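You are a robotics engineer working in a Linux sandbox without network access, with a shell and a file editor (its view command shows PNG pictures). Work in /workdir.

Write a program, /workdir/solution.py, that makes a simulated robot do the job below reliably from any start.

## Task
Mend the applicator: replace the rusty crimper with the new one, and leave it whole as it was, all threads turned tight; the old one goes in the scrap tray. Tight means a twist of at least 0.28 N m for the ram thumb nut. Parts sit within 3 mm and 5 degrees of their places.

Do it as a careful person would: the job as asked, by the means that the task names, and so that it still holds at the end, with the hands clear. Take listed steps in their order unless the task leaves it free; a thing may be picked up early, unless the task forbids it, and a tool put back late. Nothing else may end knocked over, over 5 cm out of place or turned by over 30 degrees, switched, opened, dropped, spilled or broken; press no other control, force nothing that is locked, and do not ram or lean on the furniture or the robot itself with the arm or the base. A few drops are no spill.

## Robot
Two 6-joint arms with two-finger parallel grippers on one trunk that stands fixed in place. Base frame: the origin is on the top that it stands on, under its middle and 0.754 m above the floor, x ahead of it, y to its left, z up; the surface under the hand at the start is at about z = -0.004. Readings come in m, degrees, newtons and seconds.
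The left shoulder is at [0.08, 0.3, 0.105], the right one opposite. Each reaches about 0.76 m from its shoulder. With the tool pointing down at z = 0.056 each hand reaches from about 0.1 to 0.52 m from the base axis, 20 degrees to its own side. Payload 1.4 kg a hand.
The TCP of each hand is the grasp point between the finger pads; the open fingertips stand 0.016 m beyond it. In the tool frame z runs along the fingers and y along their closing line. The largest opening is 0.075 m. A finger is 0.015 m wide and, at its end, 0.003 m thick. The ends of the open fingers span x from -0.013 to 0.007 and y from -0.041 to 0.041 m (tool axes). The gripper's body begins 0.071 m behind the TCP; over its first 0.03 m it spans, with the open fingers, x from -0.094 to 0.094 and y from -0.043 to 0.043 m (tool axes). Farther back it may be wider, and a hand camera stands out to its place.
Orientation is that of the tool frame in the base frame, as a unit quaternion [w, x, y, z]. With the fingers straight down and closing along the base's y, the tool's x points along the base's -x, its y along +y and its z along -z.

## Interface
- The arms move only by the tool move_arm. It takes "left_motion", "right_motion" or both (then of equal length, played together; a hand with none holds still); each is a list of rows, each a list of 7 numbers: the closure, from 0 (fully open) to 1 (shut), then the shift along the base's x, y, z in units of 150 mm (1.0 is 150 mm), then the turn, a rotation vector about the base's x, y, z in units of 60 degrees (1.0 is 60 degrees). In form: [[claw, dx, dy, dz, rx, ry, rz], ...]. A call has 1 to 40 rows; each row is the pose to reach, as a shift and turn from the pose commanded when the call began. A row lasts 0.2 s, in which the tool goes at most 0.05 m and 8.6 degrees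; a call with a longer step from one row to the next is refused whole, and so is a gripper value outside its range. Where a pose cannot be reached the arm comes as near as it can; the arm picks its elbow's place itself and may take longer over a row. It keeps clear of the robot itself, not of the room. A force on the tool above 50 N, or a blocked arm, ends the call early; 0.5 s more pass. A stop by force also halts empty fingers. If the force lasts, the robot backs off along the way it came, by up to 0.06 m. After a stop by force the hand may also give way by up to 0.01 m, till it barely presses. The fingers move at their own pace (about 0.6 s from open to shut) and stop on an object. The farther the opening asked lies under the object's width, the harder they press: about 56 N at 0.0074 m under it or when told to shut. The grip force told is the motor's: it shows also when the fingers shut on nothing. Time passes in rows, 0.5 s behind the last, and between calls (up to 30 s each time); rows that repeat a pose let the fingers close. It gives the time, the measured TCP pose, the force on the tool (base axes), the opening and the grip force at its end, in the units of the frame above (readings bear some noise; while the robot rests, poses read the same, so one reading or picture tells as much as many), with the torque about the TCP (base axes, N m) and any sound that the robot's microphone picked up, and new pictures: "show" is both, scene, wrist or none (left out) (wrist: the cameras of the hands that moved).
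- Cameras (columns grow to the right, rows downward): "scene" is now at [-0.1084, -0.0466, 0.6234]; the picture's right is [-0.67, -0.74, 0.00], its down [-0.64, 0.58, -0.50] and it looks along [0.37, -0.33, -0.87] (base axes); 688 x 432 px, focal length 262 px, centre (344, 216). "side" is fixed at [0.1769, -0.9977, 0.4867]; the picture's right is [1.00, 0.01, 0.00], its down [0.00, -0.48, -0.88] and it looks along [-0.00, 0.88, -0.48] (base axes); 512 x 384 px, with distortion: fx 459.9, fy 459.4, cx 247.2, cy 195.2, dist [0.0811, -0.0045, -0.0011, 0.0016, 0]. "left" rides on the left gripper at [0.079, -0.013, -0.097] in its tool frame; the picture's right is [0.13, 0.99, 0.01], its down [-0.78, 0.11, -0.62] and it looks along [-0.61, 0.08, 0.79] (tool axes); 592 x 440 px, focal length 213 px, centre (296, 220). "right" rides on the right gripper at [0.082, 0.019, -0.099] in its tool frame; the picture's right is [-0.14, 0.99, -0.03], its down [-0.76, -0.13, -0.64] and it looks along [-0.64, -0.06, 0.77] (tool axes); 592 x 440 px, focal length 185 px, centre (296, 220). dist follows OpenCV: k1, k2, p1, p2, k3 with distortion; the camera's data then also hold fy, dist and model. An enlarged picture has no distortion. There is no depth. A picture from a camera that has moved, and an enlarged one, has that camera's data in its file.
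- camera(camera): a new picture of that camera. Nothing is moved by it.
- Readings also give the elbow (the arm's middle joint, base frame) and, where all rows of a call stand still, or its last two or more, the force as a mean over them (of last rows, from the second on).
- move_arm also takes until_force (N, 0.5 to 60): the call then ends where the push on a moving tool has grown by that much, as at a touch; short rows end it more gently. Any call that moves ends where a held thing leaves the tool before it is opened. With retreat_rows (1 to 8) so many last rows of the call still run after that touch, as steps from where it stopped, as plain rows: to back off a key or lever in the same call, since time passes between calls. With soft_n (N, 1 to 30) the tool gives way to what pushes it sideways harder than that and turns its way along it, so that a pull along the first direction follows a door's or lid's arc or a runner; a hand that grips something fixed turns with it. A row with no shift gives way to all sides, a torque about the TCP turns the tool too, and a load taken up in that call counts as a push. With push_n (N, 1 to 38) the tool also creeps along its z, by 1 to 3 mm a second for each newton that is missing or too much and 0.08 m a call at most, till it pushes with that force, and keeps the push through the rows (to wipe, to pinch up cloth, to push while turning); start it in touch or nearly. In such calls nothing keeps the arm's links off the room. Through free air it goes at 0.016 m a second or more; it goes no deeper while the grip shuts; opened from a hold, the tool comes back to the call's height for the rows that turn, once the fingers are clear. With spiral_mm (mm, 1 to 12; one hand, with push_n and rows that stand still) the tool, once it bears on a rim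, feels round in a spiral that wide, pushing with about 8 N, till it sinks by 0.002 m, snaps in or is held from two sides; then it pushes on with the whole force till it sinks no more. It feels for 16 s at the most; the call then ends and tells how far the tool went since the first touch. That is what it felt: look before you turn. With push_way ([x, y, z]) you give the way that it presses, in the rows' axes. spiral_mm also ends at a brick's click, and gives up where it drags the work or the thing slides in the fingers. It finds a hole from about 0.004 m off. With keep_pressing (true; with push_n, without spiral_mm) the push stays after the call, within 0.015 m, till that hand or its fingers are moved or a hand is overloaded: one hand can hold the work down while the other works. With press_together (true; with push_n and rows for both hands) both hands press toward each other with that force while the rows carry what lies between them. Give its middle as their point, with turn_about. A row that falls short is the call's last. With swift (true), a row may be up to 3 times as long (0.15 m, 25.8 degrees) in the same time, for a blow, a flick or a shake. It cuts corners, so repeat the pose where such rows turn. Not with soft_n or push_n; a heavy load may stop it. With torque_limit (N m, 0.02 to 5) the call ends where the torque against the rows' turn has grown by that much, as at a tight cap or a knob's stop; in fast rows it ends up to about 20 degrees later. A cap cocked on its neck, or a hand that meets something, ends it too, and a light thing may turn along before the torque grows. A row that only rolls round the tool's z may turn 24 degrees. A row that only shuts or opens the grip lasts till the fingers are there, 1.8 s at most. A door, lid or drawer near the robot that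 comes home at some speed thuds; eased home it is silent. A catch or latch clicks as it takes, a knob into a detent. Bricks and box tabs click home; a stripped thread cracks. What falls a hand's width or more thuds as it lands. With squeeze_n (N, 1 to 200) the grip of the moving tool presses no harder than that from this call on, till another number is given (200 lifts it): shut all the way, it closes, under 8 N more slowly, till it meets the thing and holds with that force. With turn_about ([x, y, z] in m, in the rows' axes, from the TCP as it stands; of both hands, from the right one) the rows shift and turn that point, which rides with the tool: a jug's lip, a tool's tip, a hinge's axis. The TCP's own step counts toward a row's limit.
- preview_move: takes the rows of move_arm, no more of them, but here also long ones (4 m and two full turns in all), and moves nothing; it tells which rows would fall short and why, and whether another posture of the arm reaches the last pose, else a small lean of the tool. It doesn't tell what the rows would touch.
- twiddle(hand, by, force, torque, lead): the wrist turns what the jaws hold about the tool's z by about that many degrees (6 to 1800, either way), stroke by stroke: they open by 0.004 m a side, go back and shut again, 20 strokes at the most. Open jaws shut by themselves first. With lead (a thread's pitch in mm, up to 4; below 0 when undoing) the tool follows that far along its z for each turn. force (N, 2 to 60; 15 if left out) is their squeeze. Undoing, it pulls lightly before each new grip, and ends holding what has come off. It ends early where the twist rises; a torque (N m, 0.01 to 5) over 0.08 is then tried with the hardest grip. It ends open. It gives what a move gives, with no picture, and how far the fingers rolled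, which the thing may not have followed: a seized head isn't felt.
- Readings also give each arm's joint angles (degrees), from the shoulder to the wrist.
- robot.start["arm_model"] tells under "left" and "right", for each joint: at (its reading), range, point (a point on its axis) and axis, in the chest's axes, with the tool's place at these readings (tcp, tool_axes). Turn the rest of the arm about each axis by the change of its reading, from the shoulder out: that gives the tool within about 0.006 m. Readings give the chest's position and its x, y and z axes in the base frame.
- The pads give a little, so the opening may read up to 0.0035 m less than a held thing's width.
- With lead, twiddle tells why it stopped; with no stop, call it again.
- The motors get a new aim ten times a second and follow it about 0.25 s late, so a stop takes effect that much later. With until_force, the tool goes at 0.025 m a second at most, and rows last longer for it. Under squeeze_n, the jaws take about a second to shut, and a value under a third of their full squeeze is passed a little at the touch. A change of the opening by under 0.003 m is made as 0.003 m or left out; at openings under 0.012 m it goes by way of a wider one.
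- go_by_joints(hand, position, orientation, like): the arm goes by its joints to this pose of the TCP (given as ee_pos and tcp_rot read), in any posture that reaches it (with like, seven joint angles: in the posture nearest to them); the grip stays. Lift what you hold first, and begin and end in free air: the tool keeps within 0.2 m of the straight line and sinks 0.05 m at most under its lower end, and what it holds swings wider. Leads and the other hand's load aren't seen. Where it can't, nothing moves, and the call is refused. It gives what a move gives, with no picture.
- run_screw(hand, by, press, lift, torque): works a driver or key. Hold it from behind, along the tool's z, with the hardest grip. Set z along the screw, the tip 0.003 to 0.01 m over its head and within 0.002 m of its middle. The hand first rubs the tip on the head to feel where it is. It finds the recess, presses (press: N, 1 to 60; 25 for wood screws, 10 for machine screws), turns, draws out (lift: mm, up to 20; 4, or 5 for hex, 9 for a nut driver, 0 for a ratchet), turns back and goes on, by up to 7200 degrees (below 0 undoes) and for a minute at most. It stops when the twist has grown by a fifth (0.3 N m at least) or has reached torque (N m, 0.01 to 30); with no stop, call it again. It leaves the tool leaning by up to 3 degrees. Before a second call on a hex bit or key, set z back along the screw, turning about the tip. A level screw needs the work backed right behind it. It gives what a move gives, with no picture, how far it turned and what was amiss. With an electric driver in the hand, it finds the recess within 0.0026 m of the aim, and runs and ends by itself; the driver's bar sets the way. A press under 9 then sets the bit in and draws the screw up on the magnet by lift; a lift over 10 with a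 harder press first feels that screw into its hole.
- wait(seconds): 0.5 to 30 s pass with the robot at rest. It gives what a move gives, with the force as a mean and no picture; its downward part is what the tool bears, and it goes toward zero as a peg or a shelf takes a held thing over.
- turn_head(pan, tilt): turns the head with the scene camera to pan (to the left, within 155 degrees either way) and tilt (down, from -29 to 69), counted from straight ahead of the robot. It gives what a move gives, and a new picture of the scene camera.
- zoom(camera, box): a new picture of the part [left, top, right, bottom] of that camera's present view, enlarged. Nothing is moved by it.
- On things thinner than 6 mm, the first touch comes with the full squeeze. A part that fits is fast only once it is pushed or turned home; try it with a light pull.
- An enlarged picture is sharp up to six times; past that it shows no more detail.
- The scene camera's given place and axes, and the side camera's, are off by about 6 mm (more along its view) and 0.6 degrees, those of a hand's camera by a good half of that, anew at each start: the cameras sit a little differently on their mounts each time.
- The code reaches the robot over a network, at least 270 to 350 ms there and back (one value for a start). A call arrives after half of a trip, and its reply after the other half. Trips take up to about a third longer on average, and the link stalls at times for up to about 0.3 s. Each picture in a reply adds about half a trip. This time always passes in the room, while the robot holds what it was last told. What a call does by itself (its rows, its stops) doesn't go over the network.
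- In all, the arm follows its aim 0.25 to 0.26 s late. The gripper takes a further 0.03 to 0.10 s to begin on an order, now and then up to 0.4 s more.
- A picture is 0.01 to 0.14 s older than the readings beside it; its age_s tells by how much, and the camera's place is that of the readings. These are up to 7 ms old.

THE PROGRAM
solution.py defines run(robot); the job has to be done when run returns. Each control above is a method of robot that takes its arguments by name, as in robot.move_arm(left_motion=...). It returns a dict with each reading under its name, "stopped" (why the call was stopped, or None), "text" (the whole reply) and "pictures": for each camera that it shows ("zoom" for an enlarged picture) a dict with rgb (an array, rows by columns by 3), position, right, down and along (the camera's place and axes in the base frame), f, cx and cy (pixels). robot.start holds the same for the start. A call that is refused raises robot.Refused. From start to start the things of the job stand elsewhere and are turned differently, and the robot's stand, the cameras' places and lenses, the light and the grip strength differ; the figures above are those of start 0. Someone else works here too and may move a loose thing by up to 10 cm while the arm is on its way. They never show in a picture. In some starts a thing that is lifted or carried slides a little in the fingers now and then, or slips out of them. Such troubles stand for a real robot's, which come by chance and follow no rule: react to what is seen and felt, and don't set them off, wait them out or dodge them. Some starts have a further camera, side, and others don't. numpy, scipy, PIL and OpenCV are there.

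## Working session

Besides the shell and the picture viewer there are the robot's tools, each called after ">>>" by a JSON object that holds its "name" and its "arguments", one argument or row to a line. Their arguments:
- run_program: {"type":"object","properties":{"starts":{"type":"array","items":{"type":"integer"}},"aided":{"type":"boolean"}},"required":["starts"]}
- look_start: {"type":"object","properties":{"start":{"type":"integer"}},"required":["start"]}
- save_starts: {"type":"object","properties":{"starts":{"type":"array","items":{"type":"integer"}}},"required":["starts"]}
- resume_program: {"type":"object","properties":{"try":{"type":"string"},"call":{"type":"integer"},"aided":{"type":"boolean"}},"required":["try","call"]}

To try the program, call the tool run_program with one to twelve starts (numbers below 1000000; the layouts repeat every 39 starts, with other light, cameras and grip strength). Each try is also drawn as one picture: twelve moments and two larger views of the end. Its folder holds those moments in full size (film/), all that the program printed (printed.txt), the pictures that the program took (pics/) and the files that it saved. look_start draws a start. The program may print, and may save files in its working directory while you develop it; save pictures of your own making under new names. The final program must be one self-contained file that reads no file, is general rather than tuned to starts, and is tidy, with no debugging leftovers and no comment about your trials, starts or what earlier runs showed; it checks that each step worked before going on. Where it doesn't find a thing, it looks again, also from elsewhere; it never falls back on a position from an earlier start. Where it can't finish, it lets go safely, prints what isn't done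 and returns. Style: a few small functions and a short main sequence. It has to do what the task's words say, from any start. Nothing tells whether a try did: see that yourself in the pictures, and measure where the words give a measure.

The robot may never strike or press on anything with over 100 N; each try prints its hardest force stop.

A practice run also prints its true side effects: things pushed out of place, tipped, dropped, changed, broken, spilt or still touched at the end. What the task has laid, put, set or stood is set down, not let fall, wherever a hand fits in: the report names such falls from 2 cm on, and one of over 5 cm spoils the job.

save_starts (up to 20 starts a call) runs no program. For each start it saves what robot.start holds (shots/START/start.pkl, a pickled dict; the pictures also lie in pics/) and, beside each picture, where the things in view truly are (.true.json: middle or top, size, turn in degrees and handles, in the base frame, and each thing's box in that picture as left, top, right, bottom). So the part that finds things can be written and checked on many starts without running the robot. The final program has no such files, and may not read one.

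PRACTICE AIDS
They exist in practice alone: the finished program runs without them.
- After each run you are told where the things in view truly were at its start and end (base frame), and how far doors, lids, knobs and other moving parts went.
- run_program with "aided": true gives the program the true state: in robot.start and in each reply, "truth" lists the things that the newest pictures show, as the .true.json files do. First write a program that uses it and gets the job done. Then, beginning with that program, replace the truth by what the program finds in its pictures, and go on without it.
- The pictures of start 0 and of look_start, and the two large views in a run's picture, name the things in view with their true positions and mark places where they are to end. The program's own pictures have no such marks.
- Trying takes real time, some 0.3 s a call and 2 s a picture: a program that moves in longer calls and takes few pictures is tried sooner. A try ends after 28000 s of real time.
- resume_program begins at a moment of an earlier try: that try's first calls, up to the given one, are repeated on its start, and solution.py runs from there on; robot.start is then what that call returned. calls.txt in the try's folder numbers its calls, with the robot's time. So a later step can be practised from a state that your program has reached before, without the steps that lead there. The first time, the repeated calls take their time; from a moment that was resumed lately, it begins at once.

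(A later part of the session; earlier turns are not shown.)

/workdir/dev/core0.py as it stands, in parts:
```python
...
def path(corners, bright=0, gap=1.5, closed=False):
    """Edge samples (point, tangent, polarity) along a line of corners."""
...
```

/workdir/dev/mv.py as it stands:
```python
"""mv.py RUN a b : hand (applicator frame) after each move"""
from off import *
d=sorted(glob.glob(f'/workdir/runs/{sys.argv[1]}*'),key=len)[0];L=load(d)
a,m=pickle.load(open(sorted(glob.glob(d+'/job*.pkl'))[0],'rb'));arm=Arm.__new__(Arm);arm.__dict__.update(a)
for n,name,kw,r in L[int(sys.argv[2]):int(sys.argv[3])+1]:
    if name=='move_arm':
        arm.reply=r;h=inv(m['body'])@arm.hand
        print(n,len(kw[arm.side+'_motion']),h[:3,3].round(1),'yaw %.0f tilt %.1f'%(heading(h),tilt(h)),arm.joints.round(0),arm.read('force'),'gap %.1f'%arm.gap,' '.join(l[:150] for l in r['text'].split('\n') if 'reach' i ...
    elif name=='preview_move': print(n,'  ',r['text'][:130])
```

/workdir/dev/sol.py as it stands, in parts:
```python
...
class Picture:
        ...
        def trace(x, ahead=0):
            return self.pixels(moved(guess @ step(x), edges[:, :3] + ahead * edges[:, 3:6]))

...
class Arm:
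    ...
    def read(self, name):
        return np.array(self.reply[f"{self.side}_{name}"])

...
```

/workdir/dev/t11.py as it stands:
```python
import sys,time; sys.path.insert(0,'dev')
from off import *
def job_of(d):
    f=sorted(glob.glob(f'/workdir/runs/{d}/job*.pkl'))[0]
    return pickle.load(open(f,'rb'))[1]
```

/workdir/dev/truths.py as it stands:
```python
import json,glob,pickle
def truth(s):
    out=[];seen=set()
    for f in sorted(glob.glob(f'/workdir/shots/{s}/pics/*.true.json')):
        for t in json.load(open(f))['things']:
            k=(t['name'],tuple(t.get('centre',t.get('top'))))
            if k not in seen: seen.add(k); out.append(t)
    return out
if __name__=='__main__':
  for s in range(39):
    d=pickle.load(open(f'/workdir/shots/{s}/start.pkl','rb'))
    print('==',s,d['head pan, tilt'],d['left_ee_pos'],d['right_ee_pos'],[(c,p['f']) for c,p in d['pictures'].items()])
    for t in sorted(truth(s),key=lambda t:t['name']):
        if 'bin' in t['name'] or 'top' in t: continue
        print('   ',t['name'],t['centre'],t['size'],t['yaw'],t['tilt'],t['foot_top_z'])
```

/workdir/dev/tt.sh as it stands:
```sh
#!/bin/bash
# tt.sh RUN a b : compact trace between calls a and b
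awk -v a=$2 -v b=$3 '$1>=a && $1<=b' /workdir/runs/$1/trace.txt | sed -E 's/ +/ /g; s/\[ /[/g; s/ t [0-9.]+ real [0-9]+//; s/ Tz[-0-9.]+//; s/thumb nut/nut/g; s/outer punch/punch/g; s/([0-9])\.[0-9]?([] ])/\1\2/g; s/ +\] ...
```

```bash
cd /workdir; dev/tt.sh 028_start1004 370 470; echo; dev/tt.sh 028_start1009 100 160;  dev/tt.sh 028_start1009 229 312
```

```text
 373 free_place blue spacer [-143 104 0 0 0 -0]
 373 > fetch blue spacer
 376 choose_hold blue spacer [0 0 16] yaw 180 tilt 0.0
 379 settle [0 -0 0 -0 -0 0] F[0 0 -0] gap37.9
 380 close_on blue spacer gap -1 [0 0 17] yaw 180 tilt 0.2
 380 > lift_off blue spacer
 381 slide [1 -1 0 -0 -0 -0] F[0 -0 -2] gap22.5
 381 > set_down
 382 DROPPED blue spacer False [-95 92 93] heard: thud
 384 !! set_down the blue spacer is not between the fingers
 384 !! lay_aside blue spacer the blue spacer is not between the fingers
 384 > lay_aside blue spacer
 390 free_place blue spacer [-145 113 0 0 0 -0]
 390 > find blue spacer
 392 spot blue spacer r72 0.67 face 0 [-361 281 -1 -30 -8 9]
 392 spot blue spacer r72 1.00 face 0 [-60 67 1 0 -0 -1]
 392 spot blue spacer r72 1.00 face 0 [-60 67 1 0 -0 -1]
 392 spot blue spacer r72 1.00 face 0 [-60 68 1 0 -0 -1]
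 392 spot blue spacer r72 1.00 face 0 [-60 67 1 0 -0 -1]
 392 spot blue spacer r72 0.63 face 0 [-57 57 23 -9 1 -0]
 394 spot blue spacer r40 1.00 face 0 [-60 68 -0 -0 0 -1]
 396 spot blue spacer r40 0.97 face 0 [-59 70 -0 -0 0 -1]
 396 confirm blue spacer True
 396 > fetch blue spacer
 398 choose_hold blue spacer None
 399 choose_hold blue spacer [0 4 16] yaw -44 tilt 15.0
 405 free_place blue spacer [-138 125 0 0 0 -0]
 407 spot blue spacer r40 0.98 face 0 [-61 66 1 -0 0 -1]
 409 settle [-0 0 0 0 0 0] F[0 0 0] gap62.4
 411 > drag blue spacer
 415 settle [-0 -0 -0 0 0 -0] F[-0 -0 -1] gap0.0
 416 > find blue spacer
 419 spot blue spacer r72 1.00 face 0 [-59 67 0 0 -0 -1]
 419 spot blue spacer r72 1.00 face 0 [-59 67 0 0 -0 -1]
 419 spot blue spacer r72 1.00 face 0 [-59 67 1 0 -0 -1]
 419 spot blue spacer r72 0.59 face 0 [-56 55 28 -11 -9 -6]
 421 spot blue spacer r40 1.00 face 0 [-59 68 0 -0 -0 -1]
 423 spot blue spacer r40 0.99 face 0 [-59 70 -0 -0 0 -1]
 423 confirm blue spacer True
 425 choose_hold blue spacer None
 426 choose_hold blue spacer [0 4 16] yaw -44 tilt 15.0
 432 free_place blue spacer [-138 125 0 0 0 -0]
 434 spot blue spacer r40 0.98 face 0 [-61 66 1 -0 0 -1]
 436 settle [-0 0 -0 -0 0 0] F[1 -0 -0] gap62.0
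 438 > drag blue spacer
 442 settle [-0 -0 0 0 0 -0] F[-1 1 -0] gap0.0
 443 > find blue spacer
 446 spot blue spacer r72 1.00 face 0 [-59 67 1 0 -0 -1]
 446 spot blue spacer r72 1.00 face 0 [-59 67 1 0 -0 -1]
 446 spot blue spacer r72 0.98 face 0 [-59 67 2 0 -0 -1]
 446 spot blue spacer r72 0.53 face 0 [-57 64 28 54 9 -2]
 448 spot blue spacer r40 1.00 face 0 [-59 68 0 -0 -0 -1]
 450 spot blue spacer r40 0.98 face 0 [-59 70 -0 -0 0 -1]
 450 confirm blue spacer True
 452 choose_hold blue spacer None
 453 choose_hold blue spacer [0 4 16] yaw -44 tilt 15.0
 459 free_place blue spacer [-138 125 0 0 0 -0]
 461 spot blue spacer r40 0.99 face 0 [-61 66 1 -0 0 -1]
 463 settle [-0 0 -0 -0 0 0] F[0 -0 -0] gap62.0
 465 > drag blue spacer
 469 settle [0 -0 0 0 -0 -0] F[-1 0 -0] gap0.0
 470 > find blue spacer

 100 slide [0 -0 0 0 -0 -0] F[2 1 2] gap22.0
 106 slide [0 0 0 -0 -0 -0] F[-0 -1 -1] gap22.4
 107 slide [0 -0 1 -0 0 -0] F[-0 0 -2] gap22.4
 107 > set_down
 108 DROPPED nut False [-58 25 108] heard: thud
 110 !! set_down the nut is not between the fingers
 110 !! lay_aside nut the nut is not between the fingers
 110 > lay_aside nut
 114 free_place nut [-152 60 0 0 0 180]
 114 > find nut
 116 spot nut r72 0.69 face 2 [-213 193 1 -0 0 -170]
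 116 spot nut r72 0.73 face 2 [-86 193 1 -0 0 -170]
 116 spot nut r72 0.75 face 1 [-151 295 1 -0 0 25]
 116 spot nut r72 1.00 face 2 [-29 92 1 0 -0 -170]
 116 spot nut r72 0.74 face 0 [-56 267 1 -0 -0 -170]
 116 spot nut r72 0.72 face 1 [77 187 1 0 -0 -137]
 116 spot nut r72 0.76 face 1 [164 317 1 -0 -0 -21]
 116 spot nut r72 0.55 face 0 [-26 87 1 -0 0 -170]
 116 spot nut r72 0.62 face 0 [-29 92 1 0 -0 -170]
 116 spot nut r72 0.62 face 2 [-72 -7 64 0 0 -170]
 118 spot nut r40 0.83 face 2 [-29 92 1 0 0 -170]
 120 spot nut r40 0.83 face 2 [-27 91 1 0 0 -170]
 120 confirm nut True
 120 > fetch nut
 121 choose_hold nut [-3 0 18] yaw 180 tilt 0.0
 121 > turn_over nut
 154 !! turn_over nut no free place was found
 154 !! fetch nut no free place was found
 154 !! lay_aside nut no free place was found
 154 > lay_aside nut
 157 free_place nut [-152 60 0 0 0 180]
 157 > fetch nut
 158 choose_hold nut [-3 0 18] yaw 180 tilt 0.0
 158 > turn_over nut
 231 free_place nut [-159 68 0 0 0 180]
 231 > fetch nut
 232 choose_hold nut [-3 0 18] yaw 180 tilt 0.0
 232 > turn_over nut
 258 spot nut r40 0.89 face 2 [-28 91 0 0 0 -170]
 263 settle [-1 -0 -0 0 0 -0] F[1 1 -0] gap38.0
 265 > drag nut
 273 settle [-0 -0 0 -0 -0 -0] F[-0 0 -0] gap0.0
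 274 > find nut
 277 spot nut r72 0.71 face 0 [-208 192 1 0 -0 -110]
 277 spot nut r72 0.81 face 0 [-82 188 1 -0 0 -110]
 277 spot nut r72 0.75 face 1 [-145 288 1 0 -0 29]
 277 spot nut r72 0.95 face 2 [-48 86 1 0 -0 -110]
 277 spot nut r72 0.72 face 1 [58 207 1 -0 -0 -6]
 277 spot nut r72 0.69 face 2 [86 191 1 -0 -0 -110]
 277 spot nut r72 0.75 face 2 [161 298 1 0 0 -110]
 277 spot nut r72 0.95 face 2 [-48 86 1 -0 -0 -110]
 277 spot nut r72 0.95 face 2 [-48 86 1 -0 -0 -110]
 277 spot nut r72 0.62 face 2 [-71 -8 67 0 -0 -110]
 279 spot nut r40 0.89 face 2 [-48 86 1 -0 0 -110]
 281 spot nut r40 0.86 face 2 [-48 85 1 0 0 -110]
 281 confirm nut True
 282 choose_hold nut [3 0 18] yaw 0 tilt 0.0
 282 > turn_over nut
 309 spot nut r40 0.78 face 2 [-49 85 1 -0 -0 -110]
 311 !! settle the hand did not get to its place
 311 !! turn_over nut the hand did not get to its place
 311 !! fetch nut the hand did not get to its place
 311 !! lay_aside nut the hand did not get to its place
 311 > withdraw
```

```bash
cd /workdir/dev; cat v.py; ls ../runs/028_start1004 ../runs/028_start1004/film
```

```text
"""v.py RUN n n n ... : show the looks at these calls"""
import sys; sys.path.insert(0,'/workdir/dev')
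from off import *
P={p.n:p for p in looks(sys.argv[1])};ims=[]
for a in sys.argv[2:]:
    im=P[int(a)].rgb if a.isdigit() else cv2.imread(glob.glob(f'/workdir/runs/{sys.argv[1]}/film/{a[1:]}_*')[0])[:,:,::-1]
    im=cv2.resize(im,(400,297),interpolation=cv2.INTER_AREA).copy();cv2.putText(im,a,(2,14),0,.5,(0,255,0),1);ims.append(im)
show(ims,4)
../runs/028_start1004:
calls.txt
film
film.png
job143.pkl
job186.pkl
job242.pkl
job26.pkl
job285.pkl
job302.pkl
job349.pkl
job367.pkl
job384.pkl
job512.pkl
job615.pkl
job759.pkl
job79.pkl
job81.pkl
job878.pkl
log.pkl
looks.pkl
pics
printed.txt
sol_used.py
solution.py
trace.txt

../runs/028_start1004/film:
00_0s.png
01_41s.png
02_111s.png
03_181s.png
04_273s.png
05_443s.png
06_627s.png
07_965s.png
08_1135s.png
09_1330s.png
10_1641s.png
11_1907s.png
```

```bash
cd /workdir/dev; ls ../runs/028_start1009/film; python v.py 028_start1004 394 407 f08 f09; cp m.png m1.png; python v.py 028_start1009 118 258 309 f10; python -c "
import cv2,numpy as np
cv2.imwrite('m.png',np.vstack([cv2.imread('m1.png'),cv2.imread('m.png')]))"; python mv.py 028_start1004 408 417; python mv.py 028_start1009 262 266;  python mv.py 028_start1009 308 312; head -3 ../runs/028_start1004/trace.txt;  head -3 ../runs/028_start1009/trace.txt
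```

```text
00_0s.png
01_33s.png
02_63s.png
03_102s.png
04_135s.png
05_171s.png
06_218s.png
07_285s.png
08_355s.png
09_465s.png
10_588s.png
11_726s.png
408 4 [-61.   68.6  30.9] yaw -45 tilt 15.3 [ -3.  15. 116.  63.  90.  41.] [2.  0.  1.5] gap 62.4 
409 14 [-60.9  70.4  29.8] yaw -45 tilt 15.3 [ -3.  15. 116.  63.  90.  42.] [0.1 0.5 0. ] gap 62.4 
410 7 [-61.1  69.   24.7] yaw -46 tilt 15.2 [ -3.  15. 117.  62.  90.  41.] [0.1 0.6 7.6] gap 62.3 
411 6 [-60.9  72.3  49.1] yaw -46 tilt 15.0 [ -3.  13. 113.  67.  90.  41.] [-0.3 -0.1 -1.9] gap 62.4 
412    every row is in reach
413    every row is in reach
414 13 [-62.8  67.4  49.7] yaw -1 tilt 0.7 [ -8.  -9. 132.  55.  89.  82.] [ 0.2 -0.2  0.9] gap 0.0 
415 15 [-61.   65.8  34.2] yaw -0 tilt 0.3 [ -8.  -8. 135.  52.  88.  82.] [-0.8 -0.2 -1.2] gap 0.0 
416 17 [-61.4  84.2  46.7] yaw -0 tilt 0.5 [ -8.  -4. 129.  54.  88.  83.] [ 0.7  1.  -2.2] gap 0.0 
417 22 [-75.6  47.4 156.2] yaw -91 tilt 0.5 [  0.  -6. 106.  80.  88.  -1.] [-0.8  0.5 -2. ] gap 0.0 
262 14 [-25.8  91.4  31.6] yaw 9 tilt 0.4 [-20.  13. 116.  56.  88.  78.] [1.2 0.1 0.5] gap 38.0 
263 14 [-25.4  91.4  31.5] yaw 9 tilt 0.3 [-20.  12. 116.  56.  88.  78.] [ 1.7  1.2 -0.3] gap 38.0 
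264 7 [-24.3  88.5  26.3] yaw 9 tilt 0.5 [-20.  13. 117.  55.  88.  77.] [-1.3  0.6  7. ] gap 37.6 
265 6 [-26.5  95.5  50.4] yaw 9 tilt 0.7 [-20.  11. 113.  59.  88.  78.] [-0.7 -0.7 -1.9] gap 38.0 
266 23 [-18.5  75.9 161.7] yaw -77 tilt 0.6 [-12.  12.  86.  86.  88.   0.] [ 0.1  0.5 -0.2] gap 38.0 
308 31 [-50.1  86.9  82.5] yaw -111 tilt 2.9 [-12.  13. 103.  66.  88. -34.] [-7.1 -0.5 17.2] gap 37.2 
310 11 [-51.9  85.6  73.6] yaw -111 tilt 3.6 [-12.  12. 105.  63.  88. -34.] [-12.3  -2.5  25. ] gap 37.2 
311 14 [-53.5  83.4  70.8] yaw -110 tilt 3.4 [-12.  12. 106.  62.  89. -34.] [-11.5  -3.1  19. ] gap 37.2 
312 24 [-131.6  -87.6  168.1] yaw -33 tilt 0.7 [-56.  -5. 102.  86.  88.   0.] [ 0.1 -1.4 -2.5] gap 37.6 
  26 left body [206.1 223.6  -9.1] -88.0 k 1.078 off [0.  0.6 0.6 1.3 2.  1.5] stand [-0.2 -1.3] sag [0.4 3.4]
  26 > find new crimper t 45.3 real 43
  28   spot new crimper r72 0.90 face 0 [  62.2  168.6    8.1    1.5  -75.3 -160.7]
  26 left body [259.6 339.6 -12.6] -91.3 k 0.951 off [ 0.  -0.2  0.1 -3.9  1.9 -0.2] stand [-0.2 -0.2] sag [1.2 1.2]
  26 > find new crimper t 47.4 real 49
  28   spot new crimper r72 0.65 face 0 [  53.9  -36.4   11.5   -0.    -0.  -179.4]
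```

View /workdir/dev/m.png

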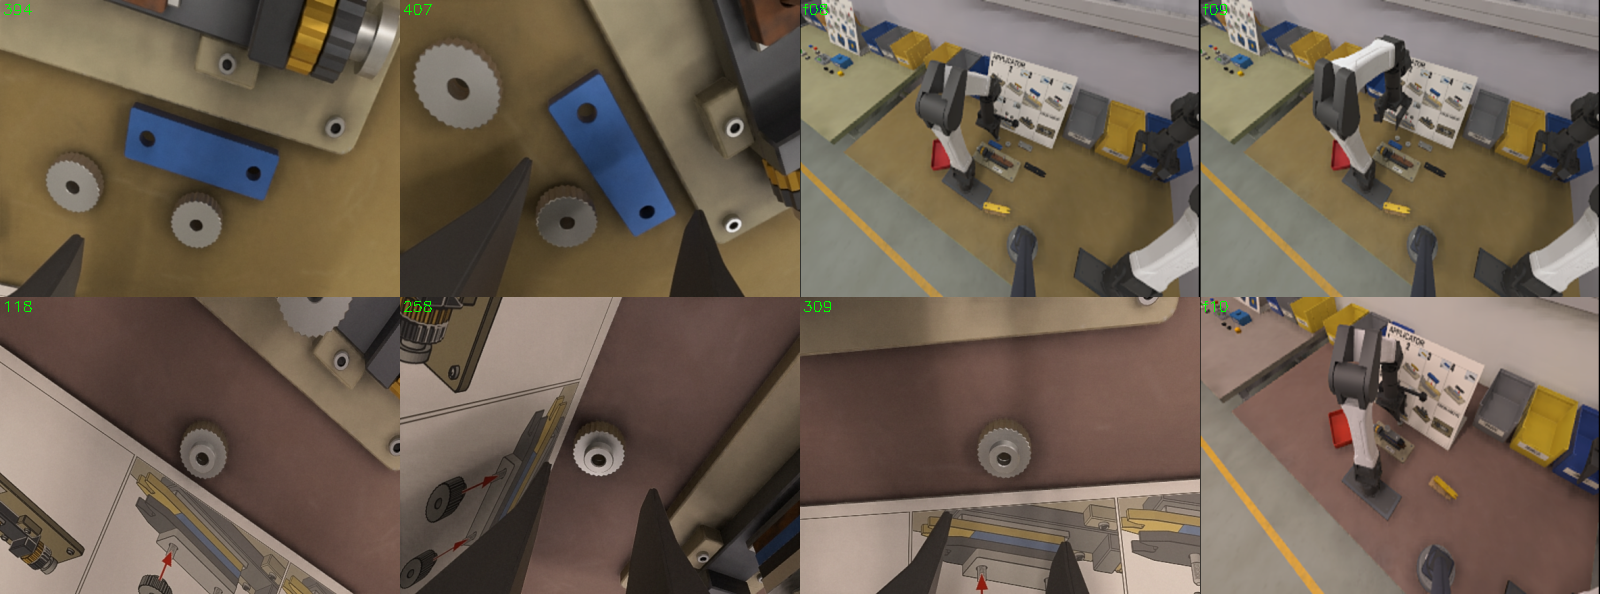

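```bash
cd /workdir; for s in 1005 1006 1008; do echo == $s; head -1 runs/028_start$s/trace.txt | cut -c1-70; dev/tt.sh 028_start$s 0 9999 | grep -B1 "DROPPED\|confirm.*True\|!! fetch\|!! find" | grep -v "^--" | head -32; done
```

```text
== 1005
  26 left body [225.8 354.2  -5.4] -85.5 k 1.031 off [-0.   0.6  0.2 -
 32 spot new crimper r40 1.00 face 0 [213 89 13 0 -0 2]
 32 confirm new crimper True
 110 > set_down
 111 DROPPED nut False [38 -5 110] 
 285 spot nut r40 0.66 face 1 [197 227 1 -0 0 178]
 285 confirm nut True
 483 spot nut r72 0.71 face 0 [-326 331 1 0 0 -88]
 486 !! find nut the nut was not found
 486 !! fetch nut the nut was not found
 664 confirm nut False
 664 !! find nut the nut was not found
 828 spot nut r72 0.72 face 0 [-328 330 1 0 0 -90]
 831 !! find nut the nut was not found
 990 confirm nut False
 990 !! find nut the nut was not found
== 1006
  26 left body [258.6 175.5  -3.3] -94.1 k 1.090 off [-0.   0.5  0.7  
 32 spot new crimper r40 0.99 face 0 [177 65 12 0 -0 -36]
 32 confirm new crimper True
 94 > set_down
 95 DROPPED nut False [20 -10 119] 
 107 spot nut r40 0.90 face 0 [29 1 72 0 -0 150]
 107 confirm nut True
 194 > set_down
 195 DROPPED nut False [-31 -21 116] heard: thud
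 247 spot nut r40 0.65 face 1 [-107 231 1 -0 -0 -173]
 247 confirm nut True
 284 spot nut r40 0.62 face 1 [-87 253 1 0 0 -4]
 284 confirm nut True
 313 spot nut r40 0.62 face 1 [-111 257 1 -0 0 173]
 313 confirm nut True
 384 spot nut r40 0.61 face 1 [-87 276 1 -0 -0 -6]
 384 confirm nut True
 421 spot nut r40 0.61 face 0 [-16 275 1 -0 0 -6]
 421 confirm nut True
 454 spot nut r40 0.64 face 0 [-19 277 1 -0 0 -6]
 454 confirm nut True
 466 spot nut r40 0.59 face 0 [-15 286 1 -0 0 -6]
 466 !! fetch nut the nut could not be grasped
 491 spot nut r40 0.66 face 2 [-95 304 1 0 0 -6]
 491 confirm nut True
 520 spot nut r40 0.65 face 0 [-108 328 1 0 0 172]
 520 confirm nut True
 564 spot nut r40 0.71 face 2 [-16 313 1 0 0 172]
 564 confirm nut True
 601 spot nut r40 0.62 face 0 [-111 342 1 -0 -0 172]
 601 confirm nut True
 641 spot nut r40 0.69 face 2 [-16 316 1 -0 0 78]
 641 confirm nut True
== 1008
  26 left body [274.4 147.8  -6.8] -96.0 k 0.989 off [ 0.   0.6  1.2  
 45 spot new crimper r40 1.00 face 0 [94 -150 11 -0 0 -4]
 45 confirm new crimper True
 120 > set_down
 121 DROPPED nut False [9 -16 114] 
 134 spot nut r40 0.65 face 1 [-114 199 1 -0 -0 -176]
 134 confirm nut True
 192 spot nut r40 0.66 face 1 [-111 220 1 -0 0 -177]
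 192 confirm nut True
 220 spot nut r40 0.63 face 2 [-6 217 1 -0 -0 -177]
 220 confirm nut True
 261 spot nut r40 0.61 face 2 [-2 226 1 0 -0 -177]
 261 confirm nut True
 290 spot nut r40 0.62 face 2 [-2 231 1 0 0 -177]
 290 confirm nut True
 348 spot nut r40 0.68 face 2 [-1 238 1 -0 -0 -179]
 348 confirm nut True
 370 spot nut r40 0.53 face 1 [25 270 1 0 -0 73]
 370 !! fetch nut the nut could not be grasped
 390 spot nut r40 0.65 face 2 [0 244 1 0 0 -165]
 390 confirm nut True
 429 spot nut r40 0.69 face 2 [2 252 1 0 0 -165]
 429 confirm nut True
 473 spot nut r40 0.72 face 1 [-102 281 1 -0 -0 -177]
 473 confirm nut True
 510 spot nut r40 0.63 face 1 [-102 313 1 0 0 166]
 510 confirm nut True
 549 spot nut r40 0.64 face 2 [-3 316 1 -0 -0 161]
 549 confirm nut True
 592 spot nut r40 0.53 face 2 [-1 317 1 -0 0 74]
 592 !! fetch nut the nut could not be grasped
 612 spot nut r40 0.71 face 0 [-104 345 1 -0 -0 -177]
 612 confirm nut True
```

```bash
cd /workdir; dev/tt.sh 028_start1007 0 9999 | grep -n "not home" | head; n=$(dev/tt.sh 028_start1007 0 9999 | grep "not home" | head -1 | awk '{print $1}'); dev/tt.sh 028_start1007 $((n-230)) $((n+75)) | grep -v "r72\|slide\|settle" | cut -c1-120
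```

```text
537: 705 !! mount nut the nut is not home
586: 872 !! mount nut the nut is not home
648:1067 !! mount nut the nut is not home
 476 spot new crimper r40 0.97 face 0 [173 57 13 -0 0 148]
 480 close_on new crimper gap -0 [0 1 15] yaw -180 tilt 0.3
 480 > lower_on new crimper
 482 measure_hold 0.93 [-0 -0 15] yaw -179 tilt 0.9
 483 see_body 0.98 [-1 0 0 0 0 0]
 490 see_body 0.98 [-0 0 0 0 0 -0]
 491 rise_of new crimper -0 0.90 0.88 0.22 0.22
 491 > mount blue spacer
 491 > fetch blue spacer
 494 choose_hold blue spacer [0 0 16] yaw 180 tilt 0.0
 496 spot blue spacer r40 0.99 face 0 [-275 -30 0 0 -0 89]
 503 close_on blue spacer gap -1 [-0 -0 16] yaw -180 tilt 0.0
 503 > lower_on blue spacer
 504 DROPPED blue spacer True [-235 -54 73] 
 506 !! lower_on blue spacer the blue spacer is not between the fingers
 506 !! mount blue spacer the blue spacer is not between the fingers
 506 > mount blue spacer
 506 > find blue spacer
 511 spot blue spacer r40 1.00 face 0 [-274 -30 -1 0 0 88]
 513 spot blue spacer r40 1.00 face 0 [-275 -31 -1 0 -0 89]
 513 confirm blue spacer True
 513 > fetch blue spacer
 516 choose_hold blue spacer [0 0 16] yaw 180 tilt 0.0
 518 spot blue spacer r40 1.00 face 0 [-273 -30 0 0 -0 88]
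 525 close_on blue spacer gap -1 [-0 -0 16] yaw 180 tilt 0.2
 525 > lower_on blue spacer
 527 measure_hold 0.99 [0 -0 16] yaw 180 tilt 0.1
 528 see_body 0.98 [0 0 0 0 0 -0]
 535 see_body 0.98 [-0 -0 0 0 0 0]
 536 rise_of blue spacer 0 1.00 1.00 1.00 0.47
 536 > mount punch
 536 > fetch punch
 539 choose_hold punch [0 0 16] yaw 0 tilt 0.0
 541 spot punch r40 0.94 face 0 [-212 34 -0 0 0 -0]
 545 close_on punch gap -0 [0 -0 16] yaw -0 tilt 0.2
 545 > lower_on punch
 547 measure_hold 0.85 [-0 0 16] yaw -0 tilt 0.6
 548 see_body 1.00 [1 0 -0 0 0 -0]
 556 see_body 1.00 [0 -0 0 0 0 0]
 557 rise_of punch -0 0.87 0.85 0.50 0.50
 557 > mount clamp plate
 557 > fetch clamp plate
 560 choose_hold clamp plate [0 0 16] yaw 180 tilt 0.0
 562 spot clamp plate r40 1.00 face 0 [-138 97 -0 -0 -0 0]
 567 close_on clamp plate gap -1 [0 -0 16] yaw -180 tilt 0.3
 567 > lower_on clamp plate
 569 measure_hold 0.94 [-2 -0 15] yaw -179 tilt 0.6
 570 see_body 0.98 [-0 0 0 0 0 -0]
 578 see_body 0.99 [-0 0 0 0 0 0]
 579 rise_of clamp plate 0 0.92 0.91 0.89 0.40
 579 > mount nut
 579 > fetch nut
 580 choose_hold nut [-3 0 18] yaw 180 tilt 0.0
 580 > turn_over nut
 588 spot nut r40 0.78 face 0 [18 96 -2 0 0 -0]
 589 choose_hold nut [-3 0 20] yaw 180 tilt 0.0
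 591 spot nut r40 0.75 face 0 [18 96 -3 0 0 -0]
 596 close_on nut gap -1 [-3 -1 19] yaw -180 tilt 0.1
 597 widest_stroke nut -112..112 free 3.73
 597 > lower_on nut
 599 measure_hold 0.79 [0 -2 20] yaw -88 tilt 0.1
 600 see_body 0.97 [-0 0 0 0 0 0]
 603 > screw_down nut
 609 follow stopped in row 10 (left hand): the torque grew by the amount asked; the commanded pose is now the measured o
 609 turn 16/56 [-3 -5 -0 -0 -0 159] F[1 1 -0] gap24.5
 619 feel_round 40/40 [-0 -0 -0 0 0 1] F[0 1 0] gap24 2 5 3 6 5 4 5 3 2 2
 657 feel_round 56/56 [0 0 -0 0 0 1] F[0 1 -0] gap24 2 2 9 7 6 6 4 5 6 7 6 6 5 1 6 1
 675 feel_round 56/56 [0 0 -0 -0 0 0] F[1 -0 -0] gap24 6 1 2 7 6 7 6 6 9 2 6 8 7 7 5 8
 693 feel_round 56/56 [0 0 -0 0 0 3] F[2 -1 0] gap24 5 8 6 5 6 4 7 4 0 7 8 10 -1 3 8 35
 701 feel_round 4/56 [0 -0 -1 0 0 4] F[-2 -2 -0] gap24 6 4 7 4 0 7 8 10 -1 3 8 35 40 49 66 71
 704 see_body 1.00 [0 -0 -0 0 0 0]
 705 rise_of nut None 0.41 0.39 0.19 0.15
 705 !! mount nut the nut is not home
 705 > mount nut
 705 > unscrew nut
 706 widest_stroke nut -112..112 free 3.73
 710 close_on nut gap -1 [-3 0 20] yaw 180 tilt 0.0
 762 widest_stroke nut -112..112 free 4.98
 762 > lower_on nut
 764 measure_hold 0.48 [0 -2 20] yaw -88 tilt 0.5
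 768 free_place nut [9 100 0 0 0 0]
 768 > set_down
 773 spot nut r40 0.75 face 0 [9 97 -3 -0 0 -0]
 773 !! lower_on nut the nut did not go onto the studs
 773 !! mount nut the nut did not go onto the studs
 773 > mount nut
 773 > fetch nut
 774 choose_hold nut [-3 0 20] yaw 180 tilt 0.0
 776 spot nut r40 0.75 face 0 [8 98 -3 -0 -0 -0]
```

```bash
cd /workdir; dev/tt.sh 028_start1007 0 330 | grep "spot nut r40\|DROPPED\|> [lmt]" | head -30; cd dev; python v.py 028_start1007 588 599 705 764; cp m.png m1.png; python v.py 028_start1008 132 134 220 f11; cp m.png m2.png; python v.py 028_start1005 117 121 125 f11; python -c "
import cv2,numpy as np
cv2.imwrite('m.png',np.vstack([cv2.imread('m1.png'),cv2.imread('m2.png'),cv2.imread('m.png')]))"
```

```text
 34 > lay_aside nut
 80 DROPPED nut False [35 -5 111] 
 82 > lay_aside nut
 90 spot nut r40 0.86 face 2 [99 -58 -3 -0 0 168]
 92 spot nut r40 0.92 face 2 [98 -58 0 -0 0 168]
 99 > turn_over nut
 106 spot nut r40 0.71 face 0 [96 -58 -3 -0 0 168]
 126 spot nut r40 0.72 face 0 [96 -57 -3 -0 0 168]
 136 spot nut r40 0.72 face 0 [9 97 -4 0 0 -0]
 144 spot nut r40 0.74 face 0 [8 97 -3 0 0 -0]
 153 spot nut r40 0.78 face 2 [18 96 1 0 0 -0]
 153 > lay_aside nut
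 218 spot nut r40 0.99 face 0 [-66 90 1 -0 -0 -0]
 218 > lay_aside clamp plate
 231 > lift_off clamp plate
 233 DROPPED clamp plate False [-117 61 82] 
 235 > lay_aside clamp plateTraceback (most recent call last):
  File "/workdir/dev/v.py", line 6, in <module>
    im=P[int(a)].rgb if a.isdigit() else cv2.imread(glob.glob(f'/workdir/runs/{sys.argv[1]}/film/{a[1:]}_*')[0])[:,:,::-1]
       ~^^^^^^^^
KeyError: 117
```

```bash
cd /workdir; dev/tt.sh 028_start1005 111 150 | grep -v "r72 0.[5-7].*\[.* [123][0-9][0-9] [-0-9]* [-0-9]* [-0-9]* [-0-9]*\]" | head -30; cd dev; python v.py 028_start1007 92 106 588 599; cp m.png m1.png; python v.py 028_start1008 132 134 220 f11; cp m.png m2.png;  python -c "
import cv2,numpy as np
cv2.imwrite('m.png',np.vstack([cv2.imread('m1.png'),cv2.imread('m2.png')]))"
```

```text
 111 DROPPED nut False [38 -5 110] 
 113 !! set_down the nut is not between the fingers
 113 !! lay_aside nut the nut is not between the fingers
 113 > lay_aside nut
 117 free_place nut [14 104 0 0 0 -0]
 117 > find nut
 119 spot nut r72 0.68 face 1 [8 -37 9 0 -0 90]
 119 spot nut r72 0.56 face 0 [79 -37 9 0 0 164]
 119 spot nut r72 0.68 face 1 [8 -37 9 0 -0 90]
 119 spot nut r72 0.68 face 1 [8 -37 9 0 -0 90]
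 119 spot nut r72 0.64 face 2 [-67 -8 59 -17 -34 157]
 121 spot nut r40 0.43 face 1 [24 -37 9 -0 0 88]
 121 confirm nut False
 122 spot nut r40 0.38 face 1 [8 -36 9 0 -0 89]
 122 confirm nut False
 123 spot nut r40 0.38 face 1 [4 -36 9 0 -0 90]
 123 confirm nut False
 124 spot nut r72 0.70 face 1 [1 -37 9 0 -0 92]
 124 spot nut r72 0.57 face 0 [79 -37 9 0 0 90]
 124 spot nut r72 0.65 face 1 [18 -37 9 0 -0 90]
 124 spot nut r72 0.68 face 1 [8 -37 9 0 -0 90]
 124 spot nut r72 0.66 face 1 [8 -37 9 0 -0 90]
 126 spot nut r40 0.35 face 1 [8 -36 9 0 -0 89]
 126 confirm nut False
 127 spot nut r40 0.37 face 1 [8 -37 9 0 -0 89]
 127 confirm nut False
 128 spot nut r40 0.39 face 1 [4 -36 9 0 -0 89]
 128 confirm nut False
 129 spot nut r72 0.66 face 1 [8 -37 9 0 -0 90]
 129 spot nut r72 0.58 face 1 [74 -37 9 0 -0 89]
```

View /workdir/dev/m.png

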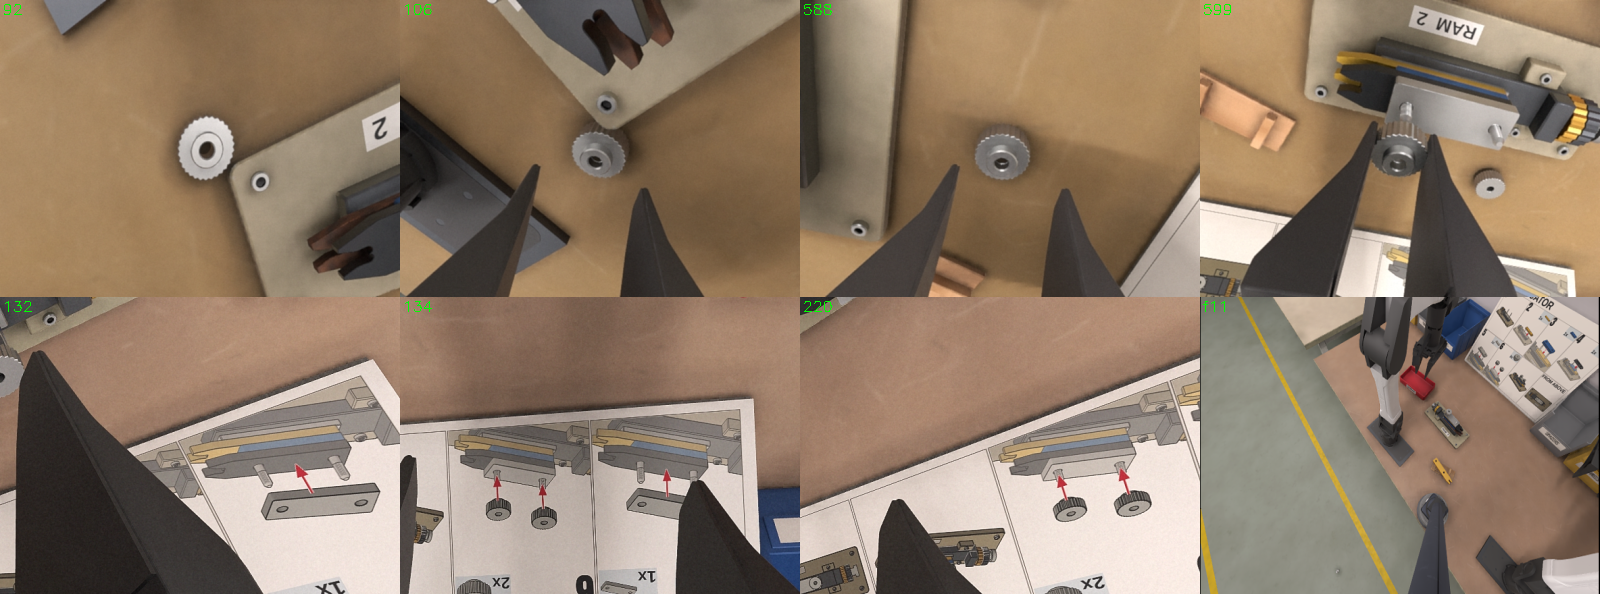

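```bash
cd /workdir
python3 - <<'E'
import glob,re
for f in sorted(glob.glob('runs/02[6-8]_*/trace.txt')):
    L=open(f).read().split('\n');last=None;out=[]
    for i,l in enumerate(L):
        if ' r40 ' in l: last=l
        if '> drag' in l:
            nxt=None
            for j in range(i+1,min(i+60,len(L))):
                if '!!' in L[j]: nxt=L[j][-30:];break
                if 'confirm' in L[j] and 'True' in L[j]: nxt=L[j-1];break
            g=lambda s:re.sub(r'\s+',' ',re.sub(r'\.\d*','',s.split('face')[-1])) if s else None
            out.append((l.split()[0],l.split('drag')[1].split(' t ')[0],g(last),g(nxt)))
    if out and not f.split('/')[1].endswith(('1006','1008')):
        print(f)
        for o in out[:4]: print('  ',*o)
E
cd dev; python v.py 028_start1005 118 121 123 f11
```

```text
runs/026_start118/trace.txt
   278  blue spacer  0 [ 19 -148 -0 -0 0 -17] he blue spacer is out of reach
   369  blue spacer  0 [ 18 -148 -3 0 -0 -16] he blue spacer is out of reach
   457  blue spacer  0 [ 18 -149 -2 0 -0 -16] he blue spacer is out of reach
   545  blue spacer  0 [ 19 -149 -3 0 -0 -16] he blue spacer is out of reach
runs/026_start154/trace.txt
   818  thumb nut  1 [530 331 1 0 -0 -3]  the thumb nut is out of reach
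   1271  thumb nut  0 [-508 325 10 0 0 -8]  the thumb nut is out of reach
runs/027_start1000/trace.txt
   621  clamp plate  1 [ 45 341 1 -0 -0 179] he clamp plate is out of reach
runs/027_start1001/trace.txt
   345  outer punch  0 [-14 -78 -0 0 0 -37] he outer punch is out of reach
   452  outer punch  0 [-14 -78 -1 0 0 -37] he outer punch is out of reach
   560  outer punch  0 [-14 -78 -0 0 0 -37] he outer punch is out of reach
runs/027_start1002/trace.txt
   123  thumb nut  1 [-45 -78 0 0 0 5]  1 [-48 -74 1 0 0 6]
   539  blue spacer  0 [-149 -5 0 0 0 6 ]  0 [-152 -4 -1 -0 0 6]
   560  blue spacer  0 [-149 -4 0 0 0 6 ]  0 [-152 -3 -1 -0 0 5]
   580  blue spacer  0 [-149 -3 0 0 0 5 ]  0 [-152 -0 -1 -0 0 4]
runs/028_start1004/trace.txt
   411  blue spacer  0 [-61 66 1 -0 0 -1]  0 [-59 70 -0 -0 0 -1]
   438  blue spacer  0 [-61 66 1 -0 0 -1]  0 [-59 70 -0 -0 0 -1]
   465  blue spacer  0 [-61 66 1 -0 0 -1]  0 [-59 70 -1 -0 0 -1]
   479  blue spacer  0 [-59 70 -1 -0 0 -1]  0 [-59 70 -1 -0 0 -1]
runs/028_start1009/trace.txt
   265  thumb nut  2 [ -28 91 0 0 0 -170]  2 [ -48 85 1 0 0 -110]Traceback (most recent call last):
  File "/workdir/dev/v.py", line 6, in <module>
    im=P[int(a)].rgb if a.isdigit() else cv2.imread(glob.glob(f'/workdir/runs/{sys.argv[1]}/film/{a[1:]}_*')[0])[:,:,::-1]
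       ~^^^^^^^^
KeyError: 118
```

View /workdir/dev/m.png

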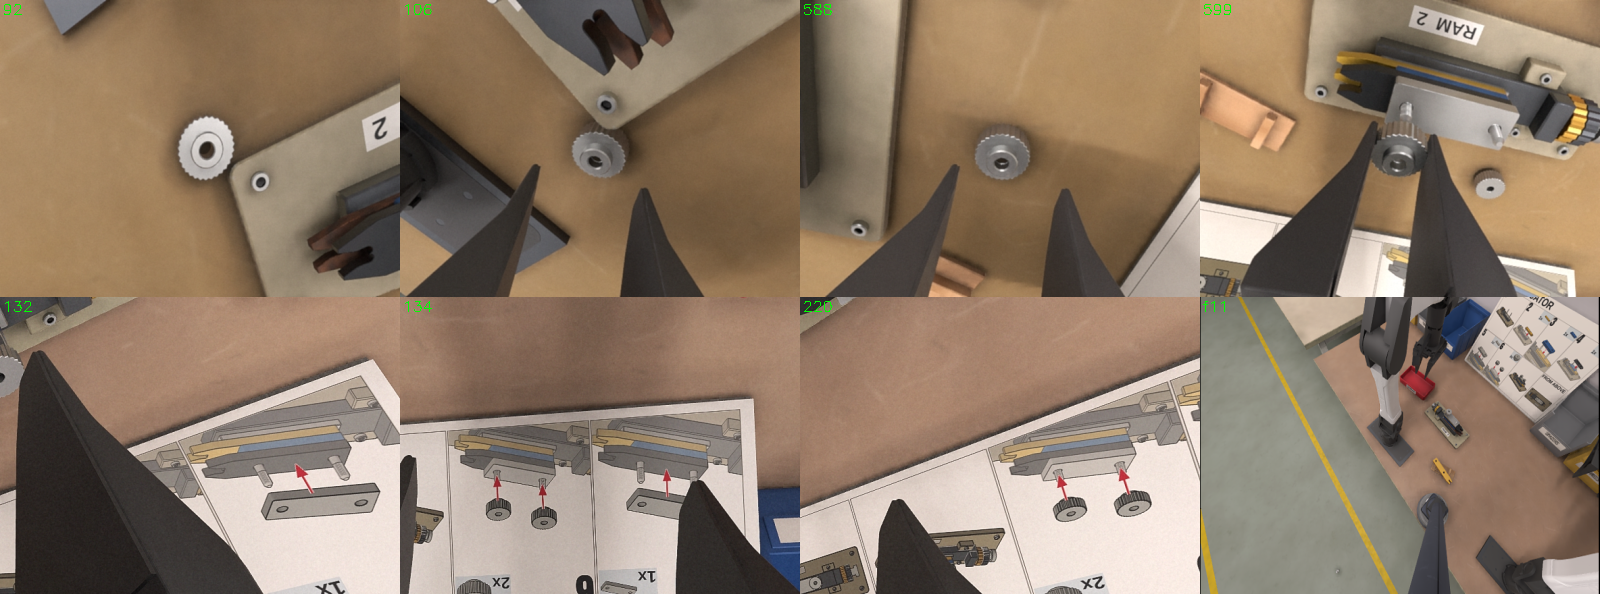

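```bash
cd /workdir
grep -h "choose_hold" runs/02[1-7]*/trace.txt | grep -v "None\|tilt 0.0" | sed -E 's/ +/ /g' | cut -d' ' -f3- | sort | uniq -c | sort -rn | head -20; cat dev/t13.py | head -40; cat dev/off.py | head -50; python3 - <<'E'
import sys; sys.path.insert(0,'/workdir/dev')
from truths import truth
for s in (0,1,5,34,37):
    T=truth(s)
    for k,v in (T.items() if isinstance(T,dict) else [(t['name'],t) for t in T]):
        if 'leaf' in k or 'bin' in k and s==0: print(s,k,{a:b for a,b in v.items() if a not in('name','box')})
E
```

```text
      1 choose_hold thumb nut [-3.1 -5.1 19.8] yaw 179.9 tilt 15.0
      1 choose_hold thumb nut [-2.7 4.8 18.9] yaw 179.9 tilt 15.0
      1 choose_hold rusty crimper [ 1.4 1.8 16.4] yaw 179.7 tilt 8.0
      1 choose_hold outer punch [-2.3 0. 16.4] yaw -45.3 tilt 8.0
      1 choose_hold blue spacer [-0.6 2.2 16.4] yaw -179.9 tilt 8.0
"""offline: run spot over stored pictures"""
from t11 import *
def bench(d,mounted=()):
    a,J=pickle.load(open(sorted(glob.glob(f'/workdir/runs/{d}/job*.pkl'))[0],'rb'));arm=Arm.__new__(Arm);arm.__dict__.update(a);b=Repair(arm,J['body'],J['scale'])
    for i,p in enumerate(b.parts): p.mounted=i in mounted;p.lost=not p.mounted
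    return b
def search(b,part,p):
    places=[(x,y,6) for x in range(-420,421,140) for y in range(-280,281,140)]+[(0,0,z) for z in (30,50,70)]
    return sorted([b.spot(part,p,q,72,1.8) for q in moved(b.body,places)],key=lambda s:-s.support)
def txt(b,s): return '%.2f f%s %s'%(s.support,s[2],s.pose is not None and as_step(inv(b.body)@s.pose).round().astype(int).tolist())
def tile(b,part,p,s,name):
    sh=part.shapes[s.face];pts=moved(s.pose,p.facing(sh,s.pose)[:,:3])
    im=crop(p,draw(p,pts,2),pts,2,25,220).copy();cv2.putText(im,name+' %.2f'%s.support,(2,12),0,.45,(255,0,255),1);return im
if __name__=='__main__':
  ims=[]
  for run in sys.argv[1:]:
    d='024_start'+run;P=[p for p in looks(d) if p.tag.startswith('drop')]
    for i,p in enumerate(P):
        b=bench(d,range(i//3+1,6));part=b.parts[i//3];t=time.time()
        S=search(b,part,p);S[0].support>.55 and print(run,p.n,part.name[:5],txt(b,S[0]))
        if S[0].support>.65: ims.append(tile(b,part,p,S[0],f'{run} {p.n} {part.name[:5]}'))
  show(ims,8)
"""offline helpers: load the looks of a run as sol.Picture objects"""
import sys,pickle,glob,json; sys.path.insert(0,'/workdir/dev')
import numpy as np, cv2, sol
from sol import *
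from lab import load,rdpic,save
from mont import mont
np.set_printoptions(precision=2,suppress=True,linewidth=200)
def looks(d):
    d=sorted(glob.glob(f'/workdir/runs/{d}*'),key=len)[0]
    L=load(d); fs=[f for f in sorted(glob.glob(d+'/pics/*.png'),key=lambda f:int(f.split('/')[-1].split('_')[0])) if not f.split('/')[-1].startswith('000_')]
    by={};i=0
    for n,name,kw,r in L[1:]:
        for c in r['pictures']: by[n]=(fs[i],r['pictures'][c]); i+=1
    out=[]
    with open(d+'/looks.pkl','rb') as f:
        while True:
            try: q=pickle.load(f)
            except EOFError: break
            data=dict(by[q['n']][1]);data['rgb']=cv2.imread(by[q['n']][0])[:,:,::-1].copy()
            p=Picture(data,q['camera'],q['screens']);p.rgb=data['rgb'];p.tag=q['tag'];p.n=q['n'];p.hand=q['hand'];p.file=by[q['n']][0];out.append(p)
    return out
def draw(p,pts,k=1,im=None,col=(0,255,0)):
    if im is None: im=cv2.resize(p.rgb,None,fx=k,fy=k,interpolation=cv2.INTER_CUBIC)
    for q in (p.pixels(np.asarray(pts,float))+.5)*k-.5:
        if abs(q).max()<1e4: cv2.circle(im,tuple(np.round(q).astype(int).tolist()),0 if k<2 else 1,col,-1)
    return im
def crop(p,im,pts,k,m=15,size=None):
    uv=(p.pixels(np.asarray(pts,float))+.5)*k
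    a=np.clip(uv.min(0)-m*k,0,None).astype(int);b=(uv.max(0)+m*k).astype(int)
    c=im[a[1]:b[1],a[0]:b[0]]
    if size: s=size/max(c.shape[:2]); c=cv2.resize(c,None,fx=s,fy=s,interpolation=cv2.INTER_AREA)
    return c
def show(ims,cols=3,s=1): mont(ims,'/workdir/dev/m.png',cols,s)
0 leaflet {'centre': [0.52, -0.3, 0.129], 'size': [0.421, 0.193, 0.266], 'yaw': -84.0, 'tilt': 0, 'foot_top_z': [-0.004, 0.262]}
0 shims bin {'centre': [0.568, 0.339, 0.056], 'size': [0.155, 0.232, 0.12], 'yaw': -84.0, 'tilt': 0, 'foot_top_z': [-0.004, 0.116], 'handles': [[0.455, 0.326, 0.058]]}
0 pawls bin {'centre': [0.585, 0.178, 0.056], 'size': [0.155, 0.232, 0.12], 'yaw': -84.0, 'tilt': 0, 'foot_top_z': [-0.004, 0.116], 'handles': [[0.473, 0.167, 0.058]]}
0 guides bin {'centre': [0.603, 0.017, 0.056], 'size': [0.155, 0.232, 0.12], 'yaw': -84.0, 'tilt': 0, 'foot_top_z': [-0.004, 0.116], 'handles': [[0.49, 0.005, 0.058]]}
0 washers bin {'centre': [0.534, 0.647, 0.056], 'size': [0.155, 0.232, 0.12], 'yaw': -83.0, 'tilt': 0, 'foot_top_z': [-0.004, 0.116], 'handles': [[0.422, 0.633, 0.058]]}
0 spacers bin {'centre': [0.669, -0.592, 0.056], 'size': [0.155, 0.232, 0.12], 'yaw': -84.0, 'tilt': 0, 'foot_top_z': [-0.004, 0.116], 'handles': [[0.557, -0.603, 0.058]]}
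1 leaflet {'centre': [0.54, 0.169, 0.125], 'size': [0.41, 0.188, 0.259], 'yaw': -98.0, 'tilt': 0, 'foot_top_z': [-0.004, 0.255]}
5 leaflet {'centre': [0.566, 0.124, 0.132], 'size': [0.422, 0.194, 0.267], 'yaw': -97.0, 'tilt': 0, 'foot_top_z': [-0.001, 0.265]}
34 leaflet {'centre': [0.447, 0.329, 0.119], 'size': [0.409, 0.188, 0.259], 'yaw': -92.0, 'tilt': 0, 'foot_top_z': [-0.01, 0.249]}
37 leaflet {'centre': [0.425, -0.329, 0.122], 'size': [0.391, 0.18, 0.247], 'yaw': -92.0, 'tilt': 0, 'foot_top_z': [-0.001, 0.246]}
```

```bash
cd /workdir/dev; python mv.py 028_start1009 121 154 | cut -c1-200; python v.py 028_start1005 121 123 f03 f11
```

```text
121    every row is in reach
122 6 [-16.5  71.7 163. ] yaw -77 tilt 0.2 [-11.  11.  86.  86.  88.   0.] [-0.9 -1.9 -2.1] gap 74.9 
124 5 [-38.3  48.6 219.4] yaw -72 tilt 14.1 [-17.  -3.  88.  85.  89.   1.] [ 0.4 -0.3 -1.3] gap 74.9 
126 10 [ 36.8  -6.6 164. ] yaw -88 tilt 0.4 [ -0.  -7. 106.  86.  88.   0.] [1.9 0.5 2.2] gap 74.9 
128 10 [112.   46.4 221.4] yaw -106 tilt 14.3 [17. -4. 88. 85. 88.  0.] [-0.7  1.1 -1.3] gap 74.9 
130 16 [-95.5 -63.9 164.3] yaw -43 tilt 0.3 [-44.  -7. 105.  86.  88.   1.] [0.9 1.5 1.6] gap 74.9 
132 8 [-157.7  -37.8  222.3] yaw -39 tilt 14.2 [-50.  -3.  87.  86.  89.   1.] [ 0.1 -2.3 -1.4] gap 74.9 
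134 20 [174.  -60.1 164.5] yaw -134 tilt 0.1 [ 45.  -8. 106.  86.  88.  -0.] [ 1.2 -0.2  1. ] gap 74.9 
136 24 [-142.3 -202.   162.7] yaw 1 tilt 0.4 [-90.  -9. 107.  86.  88.   1.] [ 0.1 -1.6 -1.5] gap 74.9 
138 26 [234.5 -28.1 221. ] yaw -139 tilt 14.1 [49. -4. 88. 85. 87. -1.] [-0.6  2.  -1.6] gap 74.9 
140 32 [-210.1 -159.1  221.7] yaw -9 tilt 14.5 [-79.  -4.  88.  85.  89.   1.] [ 0.4 -3.8 -4.4] gap 74.9 
142 31 [ 233.5 -193.   164.8] yaw -179 tilt 0.4 [ 90.  -8. 106.  86.  88.   0.] [ 1.9 -0.5  0.5] gap 74.9 
144    every row is in reach
145    every row is in reach
146    left hand would fall short: row 16, 17 (row 16: the arm would meet the robot's body; short by 0.015 m and 0.0 degrees; no clear po
147    left hand would fall short: row 13, 14 (row 13: the arm would meet the robot's body; short by 0.031 m and 0.0 degrees; no clear po
148    left hand would fall short: row 13 (row 13: the arm would meet the robot's body; short by 0.004 m and 0.0 degrees; no clear postur
149    every row is in reach
150    left hand would fall short: row 10, 11, 12, 13 (row 10: the arm would meet the robot's body; short by 0.017 m and 9.0 degrees; no 
151    left hand would fall short: row 12, 13 (row 12: the arm would meet the robot's body; short by 0.047 m and 0.0 degrees; no clear po
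152    left hand would fall short: row 12, 13 (row 12: the arm would meet the robot's body; short by 0.007 m and 0.0 degrees; no clear po
153 8 [ 294.8 -151.5  221.8] yaw -169 tilt 14.5 [80. -4. 88. 85. 88.  0.] [-0.9  1.8 -2.4] gap 74.9 
```

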